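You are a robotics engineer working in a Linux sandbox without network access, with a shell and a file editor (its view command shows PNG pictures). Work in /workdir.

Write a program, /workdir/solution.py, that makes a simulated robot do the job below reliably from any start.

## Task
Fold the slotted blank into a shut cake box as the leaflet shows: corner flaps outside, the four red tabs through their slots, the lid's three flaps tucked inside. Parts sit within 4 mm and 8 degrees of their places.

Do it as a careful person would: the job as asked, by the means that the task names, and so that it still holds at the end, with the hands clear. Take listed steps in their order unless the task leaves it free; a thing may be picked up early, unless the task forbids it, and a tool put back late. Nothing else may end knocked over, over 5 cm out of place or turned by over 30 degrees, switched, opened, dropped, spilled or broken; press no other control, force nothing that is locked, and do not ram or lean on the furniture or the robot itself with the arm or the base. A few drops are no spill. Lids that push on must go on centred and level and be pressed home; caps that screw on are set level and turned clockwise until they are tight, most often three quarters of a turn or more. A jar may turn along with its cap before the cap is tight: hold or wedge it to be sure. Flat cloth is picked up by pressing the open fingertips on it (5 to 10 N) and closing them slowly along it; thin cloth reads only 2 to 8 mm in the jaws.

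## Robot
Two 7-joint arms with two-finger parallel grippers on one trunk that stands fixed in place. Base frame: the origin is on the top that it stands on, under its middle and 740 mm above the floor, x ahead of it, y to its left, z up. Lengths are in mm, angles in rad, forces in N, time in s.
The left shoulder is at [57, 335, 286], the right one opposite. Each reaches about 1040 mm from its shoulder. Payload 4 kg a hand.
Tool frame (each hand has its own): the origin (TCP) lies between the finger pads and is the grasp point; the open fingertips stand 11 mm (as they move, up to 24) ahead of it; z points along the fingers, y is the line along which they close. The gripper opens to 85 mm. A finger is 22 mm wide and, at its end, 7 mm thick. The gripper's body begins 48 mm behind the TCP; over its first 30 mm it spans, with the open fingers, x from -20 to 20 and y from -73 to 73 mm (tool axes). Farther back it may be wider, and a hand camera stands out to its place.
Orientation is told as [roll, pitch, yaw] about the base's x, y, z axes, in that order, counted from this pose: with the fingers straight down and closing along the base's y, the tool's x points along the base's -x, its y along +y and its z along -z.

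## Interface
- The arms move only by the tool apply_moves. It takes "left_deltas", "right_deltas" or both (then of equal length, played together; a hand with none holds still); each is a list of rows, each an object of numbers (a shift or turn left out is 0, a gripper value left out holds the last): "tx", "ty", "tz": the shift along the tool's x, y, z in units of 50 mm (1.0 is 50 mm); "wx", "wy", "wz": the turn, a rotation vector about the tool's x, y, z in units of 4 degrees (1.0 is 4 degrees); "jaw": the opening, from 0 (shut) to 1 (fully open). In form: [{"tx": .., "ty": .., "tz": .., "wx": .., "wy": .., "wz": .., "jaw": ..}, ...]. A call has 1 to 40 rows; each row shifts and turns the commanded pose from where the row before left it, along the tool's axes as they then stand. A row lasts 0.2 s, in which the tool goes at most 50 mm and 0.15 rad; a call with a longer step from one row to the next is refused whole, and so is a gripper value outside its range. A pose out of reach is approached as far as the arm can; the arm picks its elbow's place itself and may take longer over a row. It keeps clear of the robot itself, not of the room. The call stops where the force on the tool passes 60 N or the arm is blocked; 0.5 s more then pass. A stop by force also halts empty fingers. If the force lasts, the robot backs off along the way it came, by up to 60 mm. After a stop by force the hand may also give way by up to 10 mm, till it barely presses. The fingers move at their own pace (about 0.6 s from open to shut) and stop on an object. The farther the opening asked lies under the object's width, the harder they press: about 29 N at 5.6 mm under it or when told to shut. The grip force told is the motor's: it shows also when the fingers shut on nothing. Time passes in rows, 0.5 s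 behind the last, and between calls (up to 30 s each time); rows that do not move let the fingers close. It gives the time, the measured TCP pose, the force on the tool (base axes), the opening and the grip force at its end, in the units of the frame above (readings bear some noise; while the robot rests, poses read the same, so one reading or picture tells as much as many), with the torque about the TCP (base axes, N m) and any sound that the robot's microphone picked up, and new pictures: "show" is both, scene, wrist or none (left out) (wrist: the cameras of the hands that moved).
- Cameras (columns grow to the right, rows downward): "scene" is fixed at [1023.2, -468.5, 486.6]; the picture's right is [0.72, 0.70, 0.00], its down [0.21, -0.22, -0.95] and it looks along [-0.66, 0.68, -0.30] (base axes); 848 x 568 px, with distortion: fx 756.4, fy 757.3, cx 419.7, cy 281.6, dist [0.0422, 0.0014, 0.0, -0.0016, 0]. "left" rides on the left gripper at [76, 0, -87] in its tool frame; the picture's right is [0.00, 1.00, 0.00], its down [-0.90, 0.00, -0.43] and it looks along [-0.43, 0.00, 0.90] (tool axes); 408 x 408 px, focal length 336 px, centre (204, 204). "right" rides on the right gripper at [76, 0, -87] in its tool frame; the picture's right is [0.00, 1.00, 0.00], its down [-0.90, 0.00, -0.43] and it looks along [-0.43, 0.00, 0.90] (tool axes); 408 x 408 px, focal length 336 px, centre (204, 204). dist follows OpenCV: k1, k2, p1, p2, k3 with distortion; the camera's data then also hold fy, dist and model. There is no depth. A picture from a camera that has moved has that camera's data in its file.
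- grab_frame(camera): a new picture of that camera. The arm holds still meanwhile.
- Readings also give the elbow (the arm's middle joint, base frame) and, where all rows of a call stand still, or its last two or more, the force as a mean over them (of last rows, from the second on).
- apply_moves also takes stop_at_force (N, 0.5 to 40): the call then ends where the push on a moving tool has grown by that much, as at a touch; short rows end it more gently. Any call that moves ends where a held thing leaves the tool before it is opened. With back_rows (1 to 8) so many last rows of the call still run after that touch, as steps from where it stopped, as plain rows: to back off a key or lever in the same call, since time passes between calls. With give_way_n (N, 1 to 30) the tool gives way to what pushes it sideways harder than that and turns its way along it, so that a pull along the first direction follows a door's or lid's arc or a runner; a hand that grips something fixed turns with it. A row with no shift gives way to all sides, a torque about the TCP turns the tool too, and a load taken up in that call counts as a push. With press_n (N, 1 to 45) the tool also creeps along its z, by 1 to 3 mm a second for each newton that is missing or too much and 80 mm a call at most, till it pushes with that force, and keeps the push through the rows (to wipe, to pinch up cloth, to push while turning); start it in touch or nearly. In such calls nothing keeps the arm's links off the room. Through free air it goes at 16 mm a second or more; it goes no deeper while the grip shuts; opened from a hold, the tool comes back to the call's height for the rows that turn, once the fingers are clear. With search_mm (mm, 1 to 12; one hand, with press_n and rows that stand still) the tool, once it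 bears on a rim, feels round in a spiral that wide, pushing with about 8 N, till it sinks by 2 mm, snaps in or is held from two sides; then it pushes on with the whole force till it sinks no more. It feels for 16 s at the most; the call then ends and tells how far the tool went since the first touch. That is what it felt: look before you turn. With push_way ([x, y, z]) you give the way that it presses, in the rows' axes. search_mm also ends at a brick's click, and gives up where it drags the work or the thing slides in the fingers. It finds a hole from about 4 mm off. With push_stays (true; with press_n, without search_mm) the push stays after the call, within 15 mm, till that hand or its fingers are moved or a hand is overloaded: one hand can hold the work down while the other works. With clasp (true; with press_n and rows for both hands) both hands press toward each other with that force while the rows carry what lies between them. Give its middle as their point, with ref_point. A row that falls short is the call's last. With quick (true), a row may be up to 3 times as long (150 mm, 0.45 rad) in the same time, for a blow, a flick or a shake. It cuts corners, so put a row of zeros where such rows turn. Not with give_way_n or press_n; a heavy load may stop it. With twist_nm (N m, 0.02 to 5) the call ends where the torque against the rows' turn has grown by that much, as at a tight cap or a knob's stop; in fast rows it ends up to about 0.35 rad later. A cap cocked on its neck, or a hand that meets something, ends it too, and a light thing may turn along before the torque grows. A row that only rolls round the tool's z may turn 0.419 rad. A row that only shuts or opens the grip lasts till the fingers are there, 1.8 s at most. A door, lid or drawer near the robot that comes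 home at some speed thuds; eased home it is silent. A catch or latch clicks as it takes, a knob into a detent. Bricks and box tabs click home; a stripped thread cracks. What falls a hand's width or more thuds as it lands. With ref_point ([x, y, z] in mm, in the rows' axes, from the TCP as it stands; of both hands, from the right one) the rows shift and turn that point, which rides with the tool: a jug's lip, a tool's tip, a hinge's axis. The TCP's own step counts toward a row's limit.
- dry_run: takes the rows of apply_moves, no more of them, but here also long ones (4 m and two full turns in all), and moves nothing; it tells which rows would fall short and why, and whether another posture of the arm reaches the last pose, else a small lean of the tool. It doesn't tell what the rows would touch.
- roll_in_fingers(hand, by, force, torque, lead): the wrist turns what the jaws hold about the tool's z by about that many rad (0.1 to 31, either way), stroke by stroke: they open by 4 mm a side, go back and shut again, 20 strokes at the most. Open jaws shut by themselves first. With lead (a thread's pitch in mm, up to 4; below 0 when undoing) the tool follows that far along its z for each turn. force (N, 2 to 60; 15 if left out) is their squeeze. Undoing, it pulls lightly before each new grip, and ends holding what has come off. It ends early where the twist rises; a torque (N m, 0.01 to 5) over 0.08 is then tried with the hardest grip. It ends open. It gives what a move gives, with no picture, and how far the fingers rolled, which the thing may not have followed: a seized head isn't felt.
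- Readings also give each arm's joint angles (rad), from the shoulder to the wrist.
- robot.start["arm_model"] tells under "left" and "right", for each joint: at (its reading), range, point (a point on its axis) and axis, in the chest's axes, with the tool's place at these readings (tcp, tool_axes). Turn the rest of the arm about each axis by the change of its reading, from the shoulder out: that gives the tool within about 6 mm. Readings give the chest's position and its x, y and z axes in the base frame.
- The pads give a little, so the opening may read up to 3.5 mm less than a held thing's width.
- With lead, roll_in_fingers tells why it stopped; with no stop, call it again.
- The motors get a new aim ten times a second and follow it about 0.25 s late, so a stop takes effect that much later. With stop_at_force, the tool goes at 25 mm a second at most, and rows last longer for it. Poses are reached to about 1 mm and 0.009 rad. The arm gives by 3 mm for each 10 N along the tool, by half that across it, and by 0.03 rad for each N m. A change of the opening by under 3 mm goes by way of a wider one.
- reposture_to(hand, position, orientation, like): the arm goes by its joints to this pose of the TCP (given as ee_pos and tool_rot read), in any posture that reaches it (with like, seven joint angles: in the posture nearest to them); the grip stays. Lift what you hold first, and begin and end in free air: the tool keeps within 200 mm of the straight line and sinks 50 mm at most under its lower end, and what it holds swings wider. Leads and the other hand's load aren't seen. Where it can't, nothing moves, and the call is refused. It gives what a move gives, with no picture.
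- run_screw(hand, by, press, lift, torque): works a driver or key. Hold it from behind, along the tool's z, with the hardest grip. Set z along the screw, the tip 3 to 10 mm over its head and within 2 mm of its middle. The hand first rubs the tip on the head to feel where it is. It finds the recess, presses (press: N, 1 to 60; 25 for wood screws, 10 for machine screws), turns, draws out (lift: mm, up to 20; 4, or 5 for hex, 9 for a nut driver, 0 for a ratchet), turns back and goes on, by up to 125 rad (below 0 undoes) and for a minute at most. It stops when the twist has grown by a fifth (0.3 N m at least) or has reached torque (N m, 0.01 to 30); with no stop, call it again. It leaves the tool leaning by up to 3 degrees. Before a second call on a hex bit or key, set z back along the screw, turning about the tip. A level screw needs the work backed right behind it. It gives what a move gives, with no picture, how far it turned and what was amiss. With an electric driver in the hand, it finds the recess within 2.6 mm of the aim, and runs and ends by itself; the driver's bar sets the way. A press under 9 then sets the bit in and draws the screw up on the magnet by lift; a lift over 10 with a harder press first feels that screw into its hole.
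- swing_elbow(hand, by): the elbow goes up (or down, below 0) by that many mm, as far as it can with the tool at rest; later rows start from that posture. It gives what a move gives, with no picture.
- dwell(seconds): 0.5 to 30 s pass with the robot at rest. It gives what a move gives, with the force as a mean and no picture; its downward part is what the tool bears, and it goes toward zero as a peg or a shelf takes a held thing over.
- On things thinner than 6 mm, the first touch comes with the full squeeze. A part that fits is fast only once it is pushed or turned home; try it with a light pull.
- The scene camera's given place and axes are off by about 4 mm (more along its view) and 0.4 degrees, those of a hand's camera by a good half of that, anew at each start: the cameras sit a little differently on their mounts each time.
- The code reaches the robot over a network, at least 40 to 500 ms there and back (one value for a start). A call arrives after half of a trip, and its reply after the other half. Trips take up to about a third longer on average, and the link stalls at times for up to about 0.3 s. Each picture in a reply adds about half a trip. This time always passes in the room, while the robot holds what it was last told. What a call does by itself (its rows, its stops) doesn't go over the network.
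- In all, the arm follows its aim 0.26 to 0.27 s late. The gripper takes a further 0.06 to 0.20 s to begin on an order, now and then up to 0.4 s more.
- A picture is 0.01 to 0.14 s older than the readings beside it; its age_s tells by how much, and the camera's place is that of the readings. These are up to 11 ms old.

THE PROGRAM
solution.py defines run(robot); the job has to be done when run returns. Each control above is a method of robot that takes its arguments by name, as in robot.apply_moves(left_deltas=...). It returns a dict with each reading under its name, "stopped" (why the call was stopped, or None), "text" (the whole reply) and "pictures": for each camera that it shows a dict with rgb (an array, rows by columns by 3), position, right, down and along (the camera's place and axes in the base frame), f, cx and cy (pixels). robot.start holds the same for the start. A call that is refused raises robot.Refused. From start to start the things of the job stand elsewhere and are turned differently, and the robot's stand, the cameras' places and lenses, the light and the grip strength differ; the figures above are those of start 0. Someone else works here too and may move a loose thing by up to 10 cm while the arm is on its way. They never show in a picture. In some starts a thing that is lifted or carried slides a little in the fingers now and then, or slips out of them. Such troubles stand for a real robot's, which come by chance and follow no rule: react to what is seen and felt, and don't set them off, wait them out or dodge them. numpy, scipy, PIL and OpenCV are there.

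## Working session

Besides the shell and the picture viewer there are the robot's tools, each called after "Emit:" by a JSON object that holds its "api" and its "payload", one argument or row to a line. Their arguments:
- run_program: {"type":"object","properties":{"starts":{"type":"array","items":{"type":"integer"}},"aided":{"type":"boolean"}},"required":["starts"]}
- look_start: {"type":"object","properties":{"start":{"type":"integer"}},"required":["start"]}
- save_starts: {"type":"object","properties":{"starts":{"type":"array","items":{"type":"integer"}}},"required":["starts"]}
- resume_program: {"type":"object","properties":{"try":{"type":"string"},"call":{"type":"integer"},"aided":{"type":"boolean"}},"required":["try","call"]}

Start 0 reads:
time: 0.0
left_ee_pos: [427.9, 619.0, 293.7]
left_tool_rot: [0.0, 0.0, 0.0]
left_wrist_force: [0.1, 0.5, -0.2]
left_torque: [0.0, 0.02, -0.03]
left_opening: 85.3
left_finger_force: 0.0
left_joint angles: [-0.508, 0.394, 0.244, 1.412, -0.096, 1.346, -2.388]
left_elbow: [200.8, 413.6, 674.0]
right_ee_pos: [368.8, 73.0, 342.8]
right_tool_rot: [0.0, 0.0, 0.0]
right_wrist_force: [-0.1, 0.1, 0.2]
right_torque: [-0.05, 0.0, -0.01]
right_opening: 84.9
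right_finger_force: 0.0
right_joint angles: [0.93, 0.476, 0.028, 1.117, -0.012, 1.548, 2.236]
right_elbow: [182.3, -178.0, 661.1]
chest position: [0.1, -0.2, 285.8]
chest axes: [[1.0, -0.0002, 0.0], [0.0002, 1.0, 0.0], [0.0, 0.0, 1.0]]
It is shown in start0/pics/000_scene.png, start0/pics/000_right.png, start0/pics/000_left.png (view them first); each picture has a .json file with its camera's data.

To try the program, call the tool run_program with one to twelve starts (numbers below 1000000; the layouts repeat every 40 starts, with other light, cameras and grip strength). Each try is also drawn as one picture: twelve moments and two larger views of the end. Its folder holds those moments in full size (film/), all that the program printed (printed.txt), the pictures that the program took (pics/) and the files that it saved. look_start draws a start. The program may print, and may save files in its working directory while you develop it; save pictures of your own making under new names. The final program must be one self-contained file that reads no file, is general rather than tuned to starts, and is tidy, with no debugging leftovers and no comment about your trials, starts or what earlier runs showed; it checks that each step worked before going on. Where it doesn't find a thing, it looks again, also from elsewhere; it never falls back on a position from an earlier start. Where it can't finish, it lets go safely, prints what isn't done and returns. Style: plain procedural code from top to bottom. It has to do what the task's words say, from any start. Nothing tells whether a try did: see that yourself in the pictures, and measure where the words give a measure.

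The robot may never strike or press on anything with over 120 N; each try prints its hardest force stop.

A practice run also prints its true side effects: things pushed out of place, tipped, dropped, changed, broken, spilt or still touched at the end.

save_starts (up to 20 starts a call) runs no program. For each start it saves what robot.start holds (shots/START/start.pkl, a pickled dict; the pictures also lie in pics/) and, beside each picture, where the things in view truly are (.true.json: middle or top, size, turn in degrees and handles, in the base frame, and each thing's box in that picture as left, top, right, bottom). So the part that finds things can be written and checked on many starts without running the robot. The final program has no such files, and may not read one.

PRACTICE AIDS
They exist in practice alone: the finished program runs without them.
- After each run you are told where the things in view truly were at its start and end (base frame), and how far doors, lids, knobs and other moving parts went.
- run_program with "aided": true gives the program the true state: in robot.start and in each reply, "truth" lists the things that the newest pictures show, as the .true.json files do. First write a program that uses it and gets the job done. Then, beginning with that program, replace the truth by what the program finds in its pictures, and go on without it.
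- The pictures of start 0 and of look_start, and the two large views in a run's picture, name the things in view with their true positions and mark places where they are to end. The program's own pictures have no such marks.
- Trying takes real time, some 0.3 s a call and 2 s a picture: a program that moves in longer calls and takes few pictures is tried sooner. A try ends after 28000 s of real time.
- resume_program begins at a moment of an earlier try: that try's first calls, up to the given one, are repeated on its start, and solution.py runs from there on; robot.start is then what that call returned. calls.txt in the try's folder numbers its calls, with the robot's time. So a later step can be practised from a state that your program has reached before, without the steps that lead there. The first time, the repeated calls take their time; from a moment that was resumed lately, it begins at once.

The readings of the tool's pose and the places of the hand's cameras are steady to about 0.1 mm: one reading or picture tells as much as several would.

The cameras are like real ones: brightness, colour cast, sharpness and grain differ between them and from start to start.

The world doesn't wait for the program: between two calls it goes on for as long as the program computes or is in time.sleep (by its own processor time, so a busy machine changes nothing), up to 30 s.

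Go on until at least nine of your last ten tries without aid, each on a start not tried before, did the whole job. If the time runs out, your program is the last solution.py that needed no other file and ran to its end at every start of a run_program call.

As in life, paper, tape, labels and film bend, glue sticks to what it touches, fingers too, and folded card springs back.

```bash
cd /workdir; ls -laR . | head -50; cat start0/pics/*.json; nproc; free -g
```

```text
.:
total 16
drwxr-xr-x  4 agent agent 4096 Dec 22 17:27 .
drwxr-xr-x 22 root  root  4096 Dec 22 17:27 ..
drwxr-xr-x  2 agent agent 4096 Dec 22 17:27 pics
drwxr-xr-x  3 agent agent 4096 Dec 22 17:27 start0

./pics:
total 8
drwxr-xr-x 2 agent agent 4096 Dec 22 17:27 .
drwxr-xr-x 4 agent agent 4096 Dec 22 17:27 ..

./start0:
total 12
drwxr-xr-x 3 agent agent 4096 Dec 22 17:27 .
drwxr-xr-x 4 agent agent 4096 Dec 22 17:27 ..
drwxr-xr-x 2 agent agent 4096 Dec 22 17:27 pics

./start0/pics:
total 864
drwxr-xr-x 2 agent agent   4096 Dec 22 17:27 .
drwxr-xr-x 3 agent agent   4096 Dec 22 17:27 ..
-rw-r--r-- 1 agent agent    192 Jan  1  1970 000_left.json
-rw-r--r-- 1 agent agent 174250 Jan  1  1970 000_left.png
-rw-r--r-- 1 agent agent    192 Jan  1  1970 000_right.json
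-rw-r--r-- 1 agent agent 168726 Jan  1  1970 000_right.png
-rw-r--r-- 1 agent agent    271 Jan  1  1970 000_scene.json
-rw-r--r-- 1 agent agent 516092 Jan  1  1970 000_scene.png
{"position": [352.9, 618.6, 379.4], "right": [0.002, 1.0, 0.0007], "down": [0.9026, -0.0021, 0.4305], "along": [0.4305, -0.0002, -0.9026], "f": 335.7, "cx": 204.0, "cy": 204.0, "age_s": 0.084}{"position": [294.9, 74.6, 428.6], "right": [0.0021, 1.0, 0.0003], "down": [0.9027, -0.0021, 0.4304], "along": [0.4304, -0.0006, -0.9027], "f": 335.7, "cx": 204.0, "cy": 204.0, "age_s": 0.108}{"position": [1023.2, -468.5, 486.6], "right": [0.7173, 0.6968, 0.0], "down": [0.2123, -0.2185, -0.9525], "along": [-0.6637, 0.6832, -0.3046], "f": 756.4, "cx": 419.7, "cy": 281.6, "fy": 757.3, "dist": [0.0422, 0.0014, 0.0, -0.0016, 0], "model": "radial", "age_s": 0.107}2
               total        used        free      shared  buff/cache   available
Mem:               3           0           3           0           0           3
Swap:              0           0           0
```

View /workdir/start0/pics/000_scene.png

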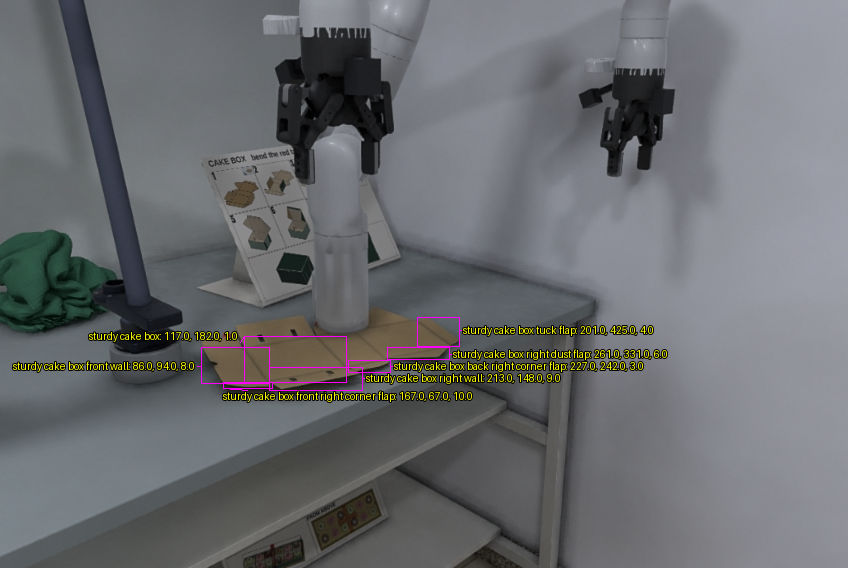

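View /workdir/start0/pics/000_right.png

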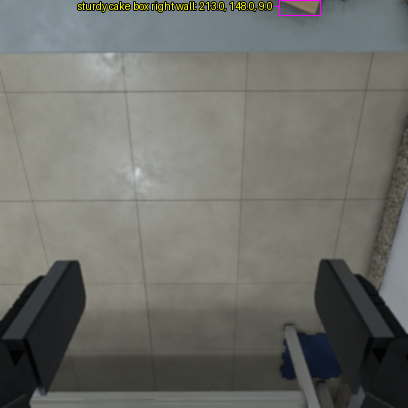

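View /workdir/start0/pics/000_left.png

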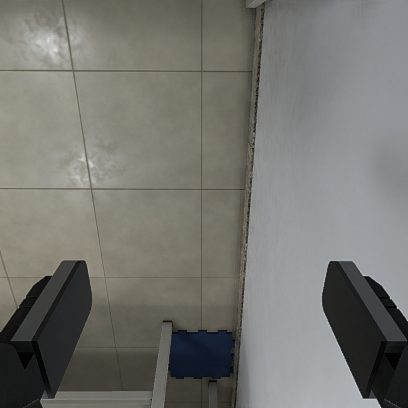

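Emit:
{"api": "save_starts", "payload": {
  "starts": [0,1,2,3,4,5,6,7,8,9,10,11,12,13,14,15,16,17,18,19]
}}

```text
shots/0: start.pkl, pics/000_scene.true.json, pics/000_right.true.json, pics/000_left.true.json
shots/1: start.pkl, pics/000_scene.true.json, pics/000_right.true.json, pics/000_left.true.json
shots/2: start.pkl, pics/000_scene.true.json, pics/000_right.true.json, pics/000_left.true.json
shots/3: start.pkl, pics/000_scene.true.json, pics/000_right.true.json, pics/000_left.true.json
shots/4: start.pkl, pics/000_scene.true.json, pics/000_right.true.json, pics/000_left.true.json
shots/5: start.pkl, pics/000_scene.true.json, pics/000_right.true.json, pics/000_left.true.json
shots/6: start.pkl, pics/000_scene.true.json, pics/000_right.true.json, pics/000_left.true.json
shots/7: start.pkl, pics/000_scene.true.json, pics/000_right.true.json, pics/000_left.true.json
shots/8: start.pkl, pics/000_scene.true.json, pics/000_right.true.json, pics/000_left.true.json
shots/9: start.pkl, pics/000_scene.true.json, pics/000_right.true.json, pics/000_left.true.json
shots/10: start.pkl, pics/000_scene.true.json, pics/000_right.true.json, pics/000_left.true.json
shots/11: start.pkl, pics/000_scene.true.json, pics/000_right.true.json, pics/000_left.true.json
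shots/12: start.pkl, pics/000_scene.true.json, pics/000_right.true.json, pics/000_left.true.json
shots/13: start.pkl, pics/000_scene.true.json, pics/000_right.true.json, pics/000_left.true.json
shots/14: start.pkl, pics/000_scene.true.json, pics/000_right.true.json, pics/000_left.true.json
shots/15: start.pkl, pics/000_scene.true.json, pics/000_right.true.json, pics/000_left.true.json
shots/16: start.pkl, pics/000_scene.true.json, pics/000_right.true.json, pics/000_left.true.json
shots/17: start.pkl, pics/000_scene.true.json, pics/000_right.true.json, pics/000_left.true.json
shots/18: start.pkl, pics/000_scene.true.json, pics/000_right.true.json, pics/000_left.true.json
shots/19: start.pkl, pics/000_scene.true.json, pics/000_right.true.json, pics/000_left.true.json
```

Emit:
{"api": "look_start", "payload": {
  "start": 1
}}

```text
time: 0.0
left_ee_pos: [373.1, 335.5, 244.1]
left_tool_rot: [0.0, 0.0, 0.0]
left_wrist_force: [0.4, -0.1, 0.1]
left_torque: [0.0, -0.02, 0.02]
left_opening: 85.1
left_finger_force: 0.0
left_joint angles: [-2.115, -0.764, -1.279, 1.958, -0.728, 1.484, -2.124]
left_elbow: [204.2, 72.3, 585.9]
right_ee_pos: [446.3, -532.7, 286.3]
right_tool_rot: [0.0, 0.0, 0.0]
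right_wrist_force: [-0.2, 0.4, 0.3]
right_torque: [0.05, -0.02, -0.01]
right_opening: 85.2
right_finger_force: 0.0
right_joint angles: [-0.005, 0.365, 0.686, 1.55, -0.236, 1.312, -2.423]
right_elbow: [215.1, -341.4, 678.4]
chest position: [-0.1, 0.1, 285.7]
chest axes: [[1.0, 0.0, 0.0], [0.0, 1.0, 0.0], [0.0, 0.0, 1.0]]
pictures: runs/002_start1/pics/000_scene.png, runs/002_start1/pics/000_right.png, runs/002_start1/pics/000_left.png
```

```bash
cd /workdir; cat shots/0/pics/000_scene.true.json; echo; cat shots/1/pics/000_scene.true.json; echo; python3 -c "
import pickle
d=pickle.load(open('shots/0/start.pkl','rb'))
for k,v in d.items():
    if k!='pictures': print(k, v)
"; python3 --version; pip list 2>/dev/null
```

```text
{"time_s": 0.0, "things": [{"name": "sturdy cake box", "centre": [117.0, 182.0, 1.0], "size": [138.0, 122.0, 2.0], "yaw": -19.0, "tilt": 0, "foot_top_z": [0.0, 2.0], "box": [244, 336, 346, 382]}, {"name": "sturdy cake box right wall", "centre": [213.0, 148.0, 9.0], "handles": [[236.0, 140.0, 15.0]], "moves": "turns", "axis": [-0.33, -0.94, 0.0], "pivot": [182.0, 159.0, 1.0], "now": 14.0, "shut_open": [90.0, 0.0], "box": [269, 367, 362, 390]}, {"name": "sturdy cake box front right corner flap", "centre": [167.0, 67.0, 10.0], "moves": "turns", "axis": [-0.32, -0.92, 0.21], "pivot": [153.0, 70.0, 8.0], "now": 10.0, "shut_open": [90.0, 0.0], "box": [223, 382, 272, 388]}, {"name": "sturdy cake box back right corner flap", "centre": [227.0, 242.0, 3.0], "moves": "turns", "axis": [-0.33, -0.94, 0.0], "pivot": [215.0, 248.0, 1.0], "now": 10.0, "shut_open": [90.0, 0.0], "box": [348, 360, 390, 372]}, {"name": "sturdy cake box tuck flap", "centre": [201.0, 425.0, 4.0], "handles": [[202.0, 427.0, 4.0]], "moves": "turns", "axis": [0.94, -0.33, 0.0], "pivot": [198.0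, 416.0, 1.0], "now": 16.0, "shut_open": [90.0, 0.0], "box": [417, 317, 459, 346]}, {"name": "sturdy cake box right dust flap", "centre": [261.0, 331.0, 6.0], "handles": [[288.0, 323.0, 13.0]], "moves": "turns", "axis": [-0.33, -0.94, 0.0], "pivot": [241.0, 337.0, 1.0], "now": 14.0, "shut_open": [90.0, 0.0], "box": [387, 347, 449, 359]}, {"name": "sturdy cake box front wall", "centre": [86.0, 94.0, 8.0], "moves": "turns", "axis": [-0.94, 0.33, 0.0], "pivot": [97.0, 124.0, 1.0], "now": 12.0, "shut_open": [90.0, 0.0], "box": [201, 347, 269, 383]}]}
{"time_s": 0.0, "things": [{"name": "sturdy cake box", "centre": [237.0, -346.0, 1.0], "size": [138.0, 122.0, 2.0], "yaw": -128.0, "tilt": 0, "foot_top_z": [0.0, 2.0], "box": [352, 353, 383, 406]}, {"name": "green staff t-shirt", "centre": [399.0, 176.0, 44.0], "corners": [[285.0, 163.0, 3.0], [458.0, 26.0, 7.0], [530.0, 165.0, 2.0], [390.0, 275.0, 61.0]], "top_z": 144.0, "own_corners": [[338.0, 104.0, 4.0], [393.0, 197.0, 2.0], [433.0, 28.0, 12.0], [308.0, 170.0, 1.0]], "lies_open": 0.12, "neck": [500.0, 232.0, 5.0], "box": [41, 299, 193, 414]}, {"name": "sturdy cake box tuck flap", "centre": [439.0, -506.0, 4.0], "handles": [[441.0, -507.0, 4.0]], "moves": "turns", "axis": [-0.62, -0.78, 0.0], "pivot": [432.0, -500.0, 1.0], "now": 16.0, "shut_open": [90.0, 0.0], "box": [445, 283, 482, 303]}, {"name": "sturdy cake box lid", "centre": [385.0, -463.0, 1.0], "moves": "turns", "axis": [-0.62, -0.78, 0.0], "pivot": [338.0, -425.0, 1.0], "now": -0.0, "shut_open": [90.0, 0.0], "box": [399, 292, 482, 346]}, {"name": "sturdy cake box right dust flap", "centre": [331.0, -531.0, 6.0], "handles": [[315.0, -555.0, 13.0]], "moves": "turns", "axis": [-0.78, 0.62, 0.0], "pivot": [343.0, -514.0, 1.0], "now": 14.0, "shut_open": [90.0, 0.0], "box":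 [460, 306, 499, 345]}, {"name": "sturdy cake box left dust flap", "centre": [439.0, -395.0, 6.0], "handles": [[458.0, -373.0, 13.0]], "moves": "turns", "axis": [0.78, -0.62, 0.0], "pivot": [426.0, -410.0, 1.0], "now": 14.0, "shut_open": [90.0, 0.0], "box": [386, 287, 413, 322]}, {"name": "sturdy cake box back wall", "centre": [312.0, -405.0, 1.0], "moves": "turns", "axis": [-0.62, -0.78, 0.0], "pivot": [285.0, -384.0, 1.0], "now": -0.0, "shut_open": [90.0, 0.0], "box": [387, 323, 462, 357]}, {"name": "sturdy cake box back right corner flap", "centre": [258.0, -470.0, 3.0], "moves": "turns", "axis": [-0.78, 0.62, 0.0], "pivot": [268.0, -461.0, 1.0], "now": 10.0, "shut_open": [90.0, 0.0], "box": [455, 347, 470, 374]}, {"name": "sturdy cake box back right tab", "centre": [235.0, -479.0, 8.0], "moves": "turns", "axis": [-0.78, 0.62, 0.0], "pivot": [238.0, -475.0, 6.0], "now": 16.0, "shut_open": [84.0, 0.0], "box": [465, 364, 473, 372]}, {"name": "sturdy cake box back left corner flap", "centre": [363.0, -337.0, 3.0], "moves": "turns", "axis": [0.78, -0.62, 0.0], "pivot": [356.0, -349.0, 1.0], "now": 10.0, "shut_open": [90.0, 0.0], "box": [368, 319, 396, 345]}, {"name": "sturdy cake box back left tab", "centre": [366.0, -313.0, 8.0], "moves": "turns", "axis": [0.78, -0.62, 0.0], "pivot": [363.0, -317.0, 6.0], "now": 16.0, "shut_open": [84.0, 0.0], "box": [366, 328, 375, 336]}, {"name": "sturdy cake box right wall", "centre": [174.0, -426.0, 9.0], "handles": [[159.0, -445.0, 15.0]], "moves": "turns", "axis": [-0.78, 0.62, 0.0], "pivot": [195.0, -400.0, 1.0], "now": 14.0, "shut_open": [90.0, 0.0], "box": [440, 373, 478, 428]}, {"name": "cake box leaflet", "centre": [625.0, -225.0, 133.0], "size": [420.0, 193.0, 265.0], "yaw": -44.0, "tilt": 0, "foot_top_z": [0.0, 265.0], "box":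 [198, 94, 382, 333]}, {"name": "sturdy cake box left wall", "centre": [301.0, -266.0, 9.0], "handles": [[316.0, -247.0, 15.0]], "moves": "turns", "axis": [0.78, -0.62, 0.0], "pivot": [280.0, -292.0, 1.0], "now": 14.0, "shut_open": [90.0, 0.0], "box": [321, 332, 379, 393]}]}
stopped None
text time: 0.0
left_ee_pos: [427.9, 619.0, 293.7]
left_tool_rot: [0.0, 0.0, 0.0]
left_wrist_force: [0.1, 0.5, -0.2]
left_torque: [0.0, 0.02, -0.03]
left_opening: 85.3
left_finger_force: 0.0
left_joint angles: [-0.508, 0.394, 0.244, 1.412, -0.096, 1.346, -2.388]
left_elbow: [200.8, 413.6, 674.0]
right_ee_pos: [368.8, 73.0, 342.8]
right_tool_rot: [0.0, 0.0, 0.0]
right_wrist_force: [-0.1, 0.1, 0.2]
right_torque: [-0.05, 0.0, -0.01]
right_opening: 84.9
right_finger_force: 0.0
right_joint angles: [0.93, 0.476, 0.028, 1.117, -0.012, 1.548, 2.236]
right_elbow: [182.3, -178.0, 661.1]
chest position: [0.1, -0.2, 285.8]
chest axes: [[1.0, -0.0002, 0.0], [0.0002, 1.0, 0.0], [0.0, 0.0, 1.0]]
time 0.0
left_ee_pos [427.9, 619.0, 293.7]
left_tool_rot [0.0, 0.0, 0.0]
left_wrist_force [0.1, 0.5, -0.2]
left_torque [0.0, 0.02, -0.03]
left_opening 85.3
left_finger_force 0.0
left_joint angles [-0.508, 0.394, 0.244, 1.412, -0.096, 1.346, -2.388]
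left_elbow [200.8, 413.6, 674.0]
right_ee_pos [368.8, 73.0, 342.8]
right_tool_rot [0.0, 0.0, 0.0]
right_wrist_force [-0.1, 0.1, 0.2]
right_torque [-0.05, 0.0, -0.01]
right_opening 84.9
right_finger_force 0.0
right_joint angles [0.93, 0.476, 0.028, 1.117, -0.012, 1.548, 2.236]
right_elbow [182.3, -178.0, 661.1]
chest position [0.1, -0.2, 285.8]
chest axes [[1.0, -0.0002, 0.0], [0.0002, 1.0, 0.0], [0.0, 0.0, 1.0]]
arm_model {'left': {'at': [-0.50737, 0.39427, 0.244, 1.41267, -0.09547, 1.34617, -2.38674], 'range': [[-3.05433, 3.05433], [-2.19911, 2.19911], [-3.05433, 3.05433], [0.03491, 2.53073], [-3.05433, 3.05433], [-2.04204, 2.04204], [-3.05433, 3.05433]], 'point': [[60.0, 330.0, -128.3], [57.4, 334.7, 0.0], [124.9, 379.5, 194.3], [199.8, 414.1, 387.9], [352.1, 548.6, 340.9], [427.5, 619.2, 317.3], [427.6, 619.1, 149.9]], 'axis': [[0.0, 0.0, -1.0], [-0.4859, 0.874, 0.0], [0.3358, 0.1867, 0.9233], [-0.6665, 0.7397, 0.0928], [0.7102, 0.6678, -0.2227], [-0.685, 0.7285, -0.0001], [0.0002, 0.0, -1.0]], 'slides': [False, False, False, False, False, False, False], 'tcp': [427.6, 619.1, 7.8], 'tool_axes': [[-1.0, 0.0002, -0.0002], [0.0002, 1.0, 0.0], [0.0002, 0.0, -1.0]]}, 'right': {'at': [0.92956, 0.47735, 0.02758, 1.11649, -0.01257, 1.54811, 2.23646], 'range': [[-3.05433, 3.05433], [-2.19911, 2.19911], [-3.05433, 3.05433], [0.03491, 2.53073], [-3.05433, 3.05433], [-2.04204, 2.04204], [-3.05433, 3.05433]], 'point': [[60.0, -330.0, -128.3], [64.3, -333.2, 0.0], [127.2, -259.6, 186.9], [180.0, -178.2, 373.7], [303.8, -10.4, 368.8], [369.0, 73.0, 366.4], [368.9, 73.1, 199.0]], 'axis': [[0.0, 0.0, 1.0], [-0.8014, 0.5982, 0.0], [-0.2748, -0.3681, -0.8882], [-0.7864, 0.6176, -0.0127], [-0.6177, -0.7861, 0.0229], [-0.7863, 0.6178, -0.0001], [0.0, 0.0001, 1.0]], 'slides': [False, False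, False, False, False, False, False], 'tcp': [368.9, 73.0, 56.9], 'tool_axes': [[-1.0, 0.0003, 0.0], [0.0003, 1.0, -0.0001], [0.0, -0.0001, -1.0]]}}
Python 3.13.15
```

View /workdir/runs/002_start1/pics/000_scene.png

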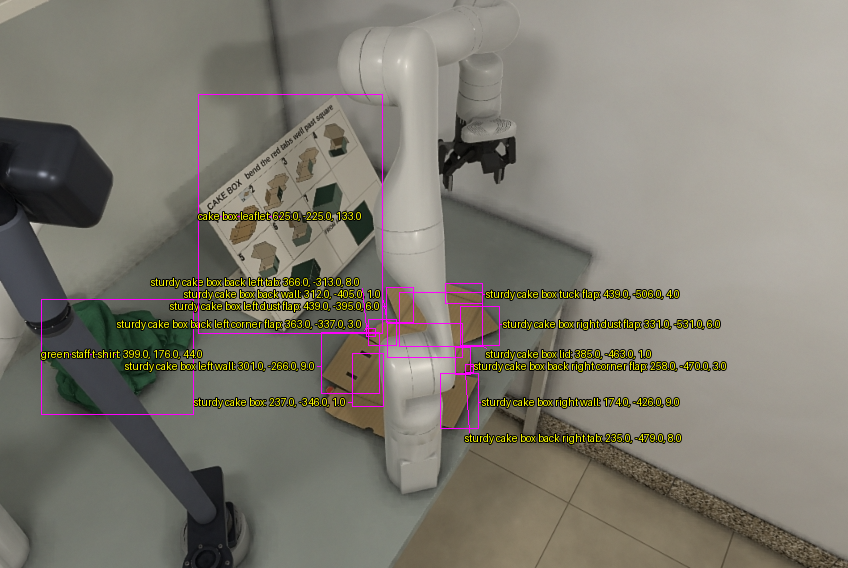

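Emit:
{"api": "save_starts", "payload": {
  "starts": [20,21,22,23,24,25,26,27,28,29,30,31,32,33,34,35,36,37,38,39]
}}

```text
shots/20: start.pkl, pics/000_scene.true.json, pics/000_right.true.json, pics/000_left.true.json
shots/21: start.pkl, pics/000_scene.true.json, pics/000_right.true.json, pics/000_left.true.json
shots/22: start.pkl, pics/000_scene.true.json, pics/000_right.true.json, pics/000_left.true.json
shots/23: start.pkl, pics/000_scene.true.json, pics/000_right.true.json, pics/000_left.true.json
shots/24: start.pkl, pics/000_scene.true.json, pics/000_right.true.json, pics/000_left.true.json
shots/25: start.pkl, pics/000_scene.true.json, pics/000_right.true.json, pics/000_left.true.json
shots/26: start.pkl, pics/000_scene.true.json, pics/000_right.true.json, pics/000_left.true.json
shots/27: start.pkl, pics/000_scene.true.json, pics/000_right.true.json, pics/000_left.true.json
shots/28: start.pkl, pics/000_scene.true.json, pics/000_right.true.json, pics/000_left.true.json
shots/29: start.pkl, pics/000_scene.true.json, pics/000_right.true.json, pics/000_left.true.json
shots/30: start.pkl, pics/000_scene.true.json, pics/000_right.true.json, pics/000_left.true.json
shots/31: start.pkl, pics/000_scene.true.json, pics/000_right.true.json, pics/000_left.true.json
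shots/32: start.pkl, pics/000_scene.true.json, pics/000_right.true.json, pics/000_left.true.json
shots/33: start.pkl, pics/000_scene.true.json, pics/000_right.true.json, pics/000_left.true.json
shots/34: start.pkl, pics/000_scene.true.json, pics/000_right.true.json, pics/000_left.true.json
shots/35: start.pkl, pics/000_scene.true.json, pics/000_right.true.json, pics/000_left.true.json
shots/36: start.pkl, pics/000_scene.true.json, pics/000_right.true.json, pics/000_left.true.json
shots/37: start.pkl, pics/000_scene.true.json, pics/000_right.true.json, pics/000_left.true.json
shots/38: start.pkl, pics/000_scene.true.json, pics/000_right.true.json, pics/000_left.true.json
shots/39: start.pkl, pics/000_scene.true.json, pics/000_right.true.json, pics/000_left.true.json
```

```bash
cd /workdir; mkdir -p work; cat > work/survey.py <<'E'
import json,pickle,numpy as np,cv2,glob
ims=[]
for s in range(40):
    d=pickle.load(open(f'shots/{s}/start.pkl','rb'))
    th={}
    for c in ['scene','left','right']:
        for t in json.load(open(f'shots/{s}/pics/000_{c}.true.json'))['things']:
            th[t['name']]=t
    b=th.get('sturdy cake box')
    l=th.get('cake box leaflet')
    others=[(n,t['centre']) for n,t in th.items() if 'cake box' not in n]
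    print(s, b and (b['centre'],b['size'],b['yaw']), 'leaf',l and (l['centre'],l['yaw']), others, 'cam',np.round(d['pictures']['scene']['position']), d['chest position'], d['arm_model']['left']['point'][0], d['arm_model']['right']['point'][0])
    im=d['pictures']['scene']['rgb'][:,:,::-1].copy()
    im=cv2.resize(im,(509,341),interpolation=cv2.INTER_AREA)
    cv2.putText(im,str(s),(5,25),0,0.9,(0,255,255),2)
    ims.append(im)
for k in range(4):
    sub=ims[k*12:(k+1)*12]
    while len(sub)<12: sub.append(np.zeros_like(ims[0]))
    cv2.imwrite(f'work/sheet{k}.png',np.vstack([np.hstack(sub[i*3:i*3+3]) for i in range(4)]))
E
python3 work/survey.py; python3 -c "import scipy,cv2,numpy;print(scipy.__version__,cv2.__version__,numpy.__version__)"; python3 -c "import matplotlib" ; python3 -c "import mujoco"; which gcc g++
```

```text
0 ([117.0, 182.0, 1.0], [138.0, 122.0, 2.0], -19.0) leaf None [] cam [1023. -468.  487.] [0.1, -0.2, 285.8] [60.0, 330.0, -128.3] [60.0, -330.0, -128.3]
1 ([237.0, -346.0, 1.0], [138.0, 122.0, 2.0], -128.0) leaf ([625.0, -225.0, 133.0], -44.0) [('green staff t-shirt', [399.0, 176.0, 44.0])] cam [-588. -180. 1164.] [-0.1, 0.1, 285.7] [60.0, 330.0, -128.3] [60.0, -330.0, -128.3]
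2 ([221.0, 45.0, 1.0], [138.0, 122.0, 2.0], 13.0) leaf ([492.0, -159.0, 133.0], -97.0) [('green staff t-shirt', [607.0, 243.0, 44.0])] cam [-62. 433. 825.] [0.1, 0.1, 285.7] [60.0, 330.0, -128.3] [60.0, -330.0, -128.3]
3 ([231.0, -322.0, 1.0], [138.0, 122.0, 2.0], -139.0) leaf ([501.0, -217.0, 133.0], -54.0) [('green staff t-shirt', [328.0, 176.0, 44.0])] cam [-114.  -37.  801.] [0.1, -0.1, 286.0] [60.0, 330.0, -128.3] [60.0, -330.0, -128.3]
4 ([318.0, -418.0, 1.0], [138.0, 122.0, 2.0], 62.0) leaf ([639.0, -227.0, 133.0], -39.0) [('green staff t-shirt', [434.0, 141.0, 44.0])] cam [-941.   25.  530.] [-0.2, 0.1, 285.8] [60.0, 330.0, -128.3] [60.0, -330.0, -128.3]
5 ([218.0, 10.0, 1.0], [138.0, 122.0, 2.0], 172.0) leaf ([478.0, -235.0, 133.0], -83.0) [('green staff t-shirt', [607.0, 243.0, 44.0])] cam [-184.  487.  663.] [0.1, 0.1, 285.6] [60.0, 330.0, -128.3] [60.0, -330.0, -128.3]
6 ([249.0, -323.0, 1.0], [138.0, 122.0, 2.0], -114.0) leaf ([637.0, -259.0, 133.0], -49.0) [('green staff t-shirt', [399.0, 176.0, 44.0])] cam [-106.  -45.  811.] [0.0, -0.2, 285.8] [60.0, 330.0, -128.3] [60.0, -330.0, -128.3]
7 ([214.0, -290.0, 1.0], [138.0, 122.0, 2.0], 49.0) leaf ([590.0, -264.0, 133.0], -47.0) [('green staff t-shirt', [328.0, 176.0, 44.0])] cam [-1763.    86.   767.] [-0.0, -0.0, 285.7] [60.0, 330.0, -128.3] [60.0, -330.0, -128.3]
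8 ([100.0, 179.0, 1.0], [138.0, 122.0, 2.0], -26.0) leaf None [] cam [  822. -1011.   970.] [-0.0, -0.1, 285.9] [60.0, 330.0, -128.3] [60.0, -330.0, -128.3]
9 ([184.0, -228.0, 1.0], [138.0, 122.0, 2.0], 172.0) leaf ([549.0, -169.0, 133.0], -37.0) [('green staff t-shirt', [328.0, 247.0, 44.0])] cam [-522. -125.  628.] [0.1, -0.1, 285.9] [60.0, 330.0, -128.3] [60.0, -330.0, -128.3]
10 ([152.0, -142.0, 1.0], [138.0, 122.0, 2.0], -27.0) leaf ([457.0, -426.0, 133.0], -85.0) [('green staff t-shirt', [607.0, 43.0, 44.0])] cam [-747.  742. 1022.] [-0.1, -0.1, 285.9] [60.0, 330.0, -128.3] [60.0, -330.0, -128.3]
11 ([170.0, -162.0, 1.0], [138.0, 122.0, 2.0], -42.0) leaf ([450.0, -360.0, 133.0], -96.0) [('green staff t-shirt', [607.0, 43.0, 44.0])] cam [-15. 420. 644.] [0.1, 0.0, 285.7] [60.0, 330.0, -128.3] [60.0, -330.0, -128.3]
12 ([183.0, -23.0, 1.0], [138.0, 122.0, 2.0], 36.0) leaf ([452.0, -226.0, 133.0], -94.0) [('green staff t-shirt', [607.0, 143.0, 44.0])] cam [-375.  660.  846.] [0.0, 0.1, 285.6] [60.0, 330.0, -128.3] [60.0, -330.0, -128.3]
13 ([133.0, -26.0, 1.0], [138.0, 122.0, 2.0], 79.0) leaf None [] cam [ 321. -490.  915.] [0.0, 0.0, 285.7] [60.0, 330.0, -128.3] [60.0, -330.0, -128.3]
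14 ([53.0, 130.0, 1.0], [138.0, 122.0, 2.0], 175.0) leaf None [] cam [332.   1. 997.] [-0.1, -0.1, 285.7] [60.0, 330.0, -128.3] [60.0, -330.0, -128.3]
15 ([94.0, 179.0, 1.0], [138.0, 122.0, 2.0], 60.0) leaf None [] cam [ 428. -322.  741.] [-0.0, 0.0, 285.8] [60.0, 330.0, -128.3] [60.0, -330.0, -128.3]
16 ([155.0, 163.0, 1.0], [138.0, 122.0, 2.0], -6.0) leaf None [] cam [ 503. -294.  722.] [0.0, -0.1, 285.8] [60.0, 330.0, -128.3] [60.0, -330.0, -128.3]
17 ([211.0, 84.0, 1.0], [138.0, 122.0, 2.0], 121.0) leaf ([477.0, -160.0, 133.0], -86.0) [('green staff t-shirt', [607.0, 243.0, 44.0])] cam [-141.  489.  888.] [-0.2, 0.1, 285.8] [60.0, 330.0, -128.3] [60.0, -330.0, -128.3]
18 ([209.0, -103.0, 1.0], [138.0, 122.0, 2.0], 1.0) leaf ([482.0, -260.0, 133.0], -101.0) [('green staff t-shirt', [607.0, 143.0, 44.0])] cam [108. 265. 831.] [0.1, -0.0, 285.7] [60.0, 330.0, -128.3] [60.0, -330.0, -128.3]
19 ([220.0, -12.0, 1.0], [138.0, 122.0, 2.0], -166.0) leaf ([487.0, -317.0, 133.0], -87.0) [('green staff t-shirt', [607.0, 143.0, 44.0])] cam [-149.  280.  861.] [-0.1, 0.1, 285.7] [60.0, 330.0, -128.3] [60.0, -330.0, -128.3]
20 ([204.0, -118.0, 1.0], [138.0, 122.0, 2.0], 129.0) leaf ([467.0, -334.0, 133.0], -81.0) [('green staff t-shirt', [607.0, 143.0, 44.0])] cam [-163.  231.  732.] [-0.0, -0.1, 285.8] [60.0, 330.0, -128.3] [60.0, -330.0, -128.3]
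21 ([272.0, -423.0, 1.0], [138.0, 122.0, 2.0], 49.0) leaf ([592.0, -287.0, 133.0], -62.0) [('green staff t-shirt', [399.0, 106.0, 44.0])] cam [-704.  190.  874.] [-0.0, 0.0, 285.8] [60.0, 330.0, -128.3] [60.0, -330.0, -128.3]
22 ([244.0, -346.0, 1.0], [138.0, 122.0, 2.0], 40.0) leaf ([599.0, -281.0, 133.0], -56.0) [('green staff t-shirt', [364.0, 141.0, 44.0])] cam [-1248.   145.   690.] [0.1, -0.1, 285.6] [60.0, 330.0, -128.3] [60.0, -330.0, -128.3]
23 ([162.0, 176.0, 1.0], [138.0, 122.0, 2.0], 10.0) leaf None [] cam [ 518. -599.  860.] [-0.1, 0.0, 285.9] [60.0, 330.0, -128.3] [60.0, -330.0, -128.3]
24 ([171.0, 111.0, 1.0], [138.0, 122.0, 2.0], -137.0) leaf ([487.0, -245.0, 133.0], -100.0) [('green staff t-shirt', [607.0, 243.0, 44.0])] cam [ -87.  322. 1141.] [-0.1, -0.0, 285.9] [60.0, 330.0, -128.3] [60.0, -330.0, -128.3]
25 ([161.0, 140.0, 1.0], [138.0, 122.0, 2.0], 127.0) leaf None [] cam [ 655. -670.  754.] [0.1, -0.0, 285.9] [60.0, 330.0, -128.3] [60.0, -330.0, -128.3]
26 ([132.0, -176.0, 1.0], [138.0, 122.0, 2.0], 130.0) leaf ([497.0, -525.0, 133.0], -102.0) [('green staff t-shirt', [607.0, -57.0, 44.0])] cam [ 79. 141. 862.] [-0.1, 0.0, 285.7] [60.0, 330.0, -128.3] [60.0, -330.0, -128.3]
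27 ([120.0, -178.0, 1.0], [138.0, 122.0, 2.0], -161.0) leaf ([448.0, -521.0, 133.0], -104.0) [('green staff t-shirt', [607.0, -57.0, 44.0])] cam [-124.  191.  745.] [0.0, -0.1, 285.9] [60.0, 330.0, -128.3] [60.0, -330.0, -128.3]
28 ([8.0, -147.0, 1.0], [138.0, 122.0, 2.0], -29.0) leaf ([302.0, -343.0, 133.0], -91.0) [('green staff t-shirt', [457.0, 93.0, 44.0])] cam [-147.  -55.  799.] [0.1, 0.2, 286.0] [60.0, 330.0, -128.3] [60.0, -330.0, -128.3]
29 ([111.0, 168.0, 1.0], [138.0, 122.0, 2.0], -16.0) leaf None [] cam [-103.   22.  803.] [0.0, 0.1, 285.9] [60.0, 330.0, -128.3] [60.0, -330.0, -128.3]
30 ([286.0, -336.0, 1.0], [138.0, 122.0, 2.0], 27.0) leaf None [('green staff t-shirt', [399.0, 176.0, 44.0])] cam [ 119. -623. 1398.] [-0.1, 0.1, 285.6] [60.0, 330.0, -128.3] [60.0, -330.0, -128.3]
31 ([216.0, -130.0, 1.0], [138.0, 122.0, 2.0], 131.0) leaf ([480.0, -344.0, 133.0], -105.0) [('green staff t-shirt', [607.0, 43.0, 44.0])] cam [ -7. -84. 958.] [0.1, -0.1, 285.8] [60.0, 330.0, -128.3] [60.0, -330.0, -128.3]
32 ([156.0, 41.0, 1.0], [138.0, 122.0, 2.0], 119.0) leaf None [] cam [ 539. -800.  871.] [0.0, 0.0, 285.7] [60.0, 330.0, -128.3] [60.0, -330.0, -128.3]
33 ([198.0, -57.0, 1.0], [138.0, 122.0, 2.0], 163.0) leaf ([474.0, -238.0, 133.0], -82.0) [('green staff t-shirt', [607.0, 243.0, 44.0])] cam [-323.  507.  950.] [0.1, 0.2, 285.7] [60.0, 330.0, -128.3] [60.0, -330.0, -128.3]
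34 ([174.0, 99.0, 1.0], [138.0, 122.0, 2.0], 35.0) leaf None [] cam [ 396.  513. 1360.] [-0.1, 0.0, 285.7] [60.0, 330.0, -128.3] [60.0, -330.0, -128.3]
35 ([209.0, -38.0, 1.0], [138.0, 122.0, 2.0], -30.0) leaf ([473.0, -229.0, 133.0], -90.0) [('green staff t-shirt', [607.0, 243.0, 44.0])] cam [-80. 417. 702.] [0.1, 0.1, 285.8] [60.0, 330.0, -128.3] [60.0, -330.0, -128.3]
36 ([189.0, -235.0, 1.0], [138.0, 122.0, 2.0], 176.0) leaf None [('green staff t-shirt', [328.0, 247.0, 44.0])] cam [-914.  -40.  575.] [-0.0, 0.1, 285.7] [60.0, 330.0, -128.3] [60.0, -330.0, -128.3]
37 ([164.0, 152.0, 1.0], [138.0, 122.0, 2.0], -170.0) leaf None [] cam [-112.   29.  799.] [0.0, -0.0, 285.9] [60.0, 330.0, -128.3] [60.0, -330.0, -128.3]
38 ([242.0, -288.0, 1.0], [138.0, 122.0, 2.0], -146.0) leaf ([614.0, -293.0, 133.0], -49.0) [('green staff t-shirt', [364.0, 141.0, 44.0])] cam [-133.  -50.  799.] [0.1, 0.1, 285.9] [60.0, 330.0, -128.3] [60.0, -330.0, -128.3]
39 ([122.0, 171.0, 1.0], [138.0, 122.0, 2.0], 9.0) leaf None [] cam [187.  50. 986.] [0.0, -0.0, 285.9] [60.0, 330.0, -128.3] [60.0, -330.0, -128.3]
1.16.1 4.12.0 2.3.5Traceback (most recent call last):
  File "<string>", line 1, in <module>
    import matplotlib
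ModuleNotFoundError: No module named 'matplotlib'
which: no gcc in (/usr/local/sbin:/usr/local/bin:/usr/sbin:/usr/bin:/sbin:/bin)
which: no g++ in (/usr/local/sbin:/usr/local/bin:/usr/sbin:/usr/bin:/sbin:/bin)
```

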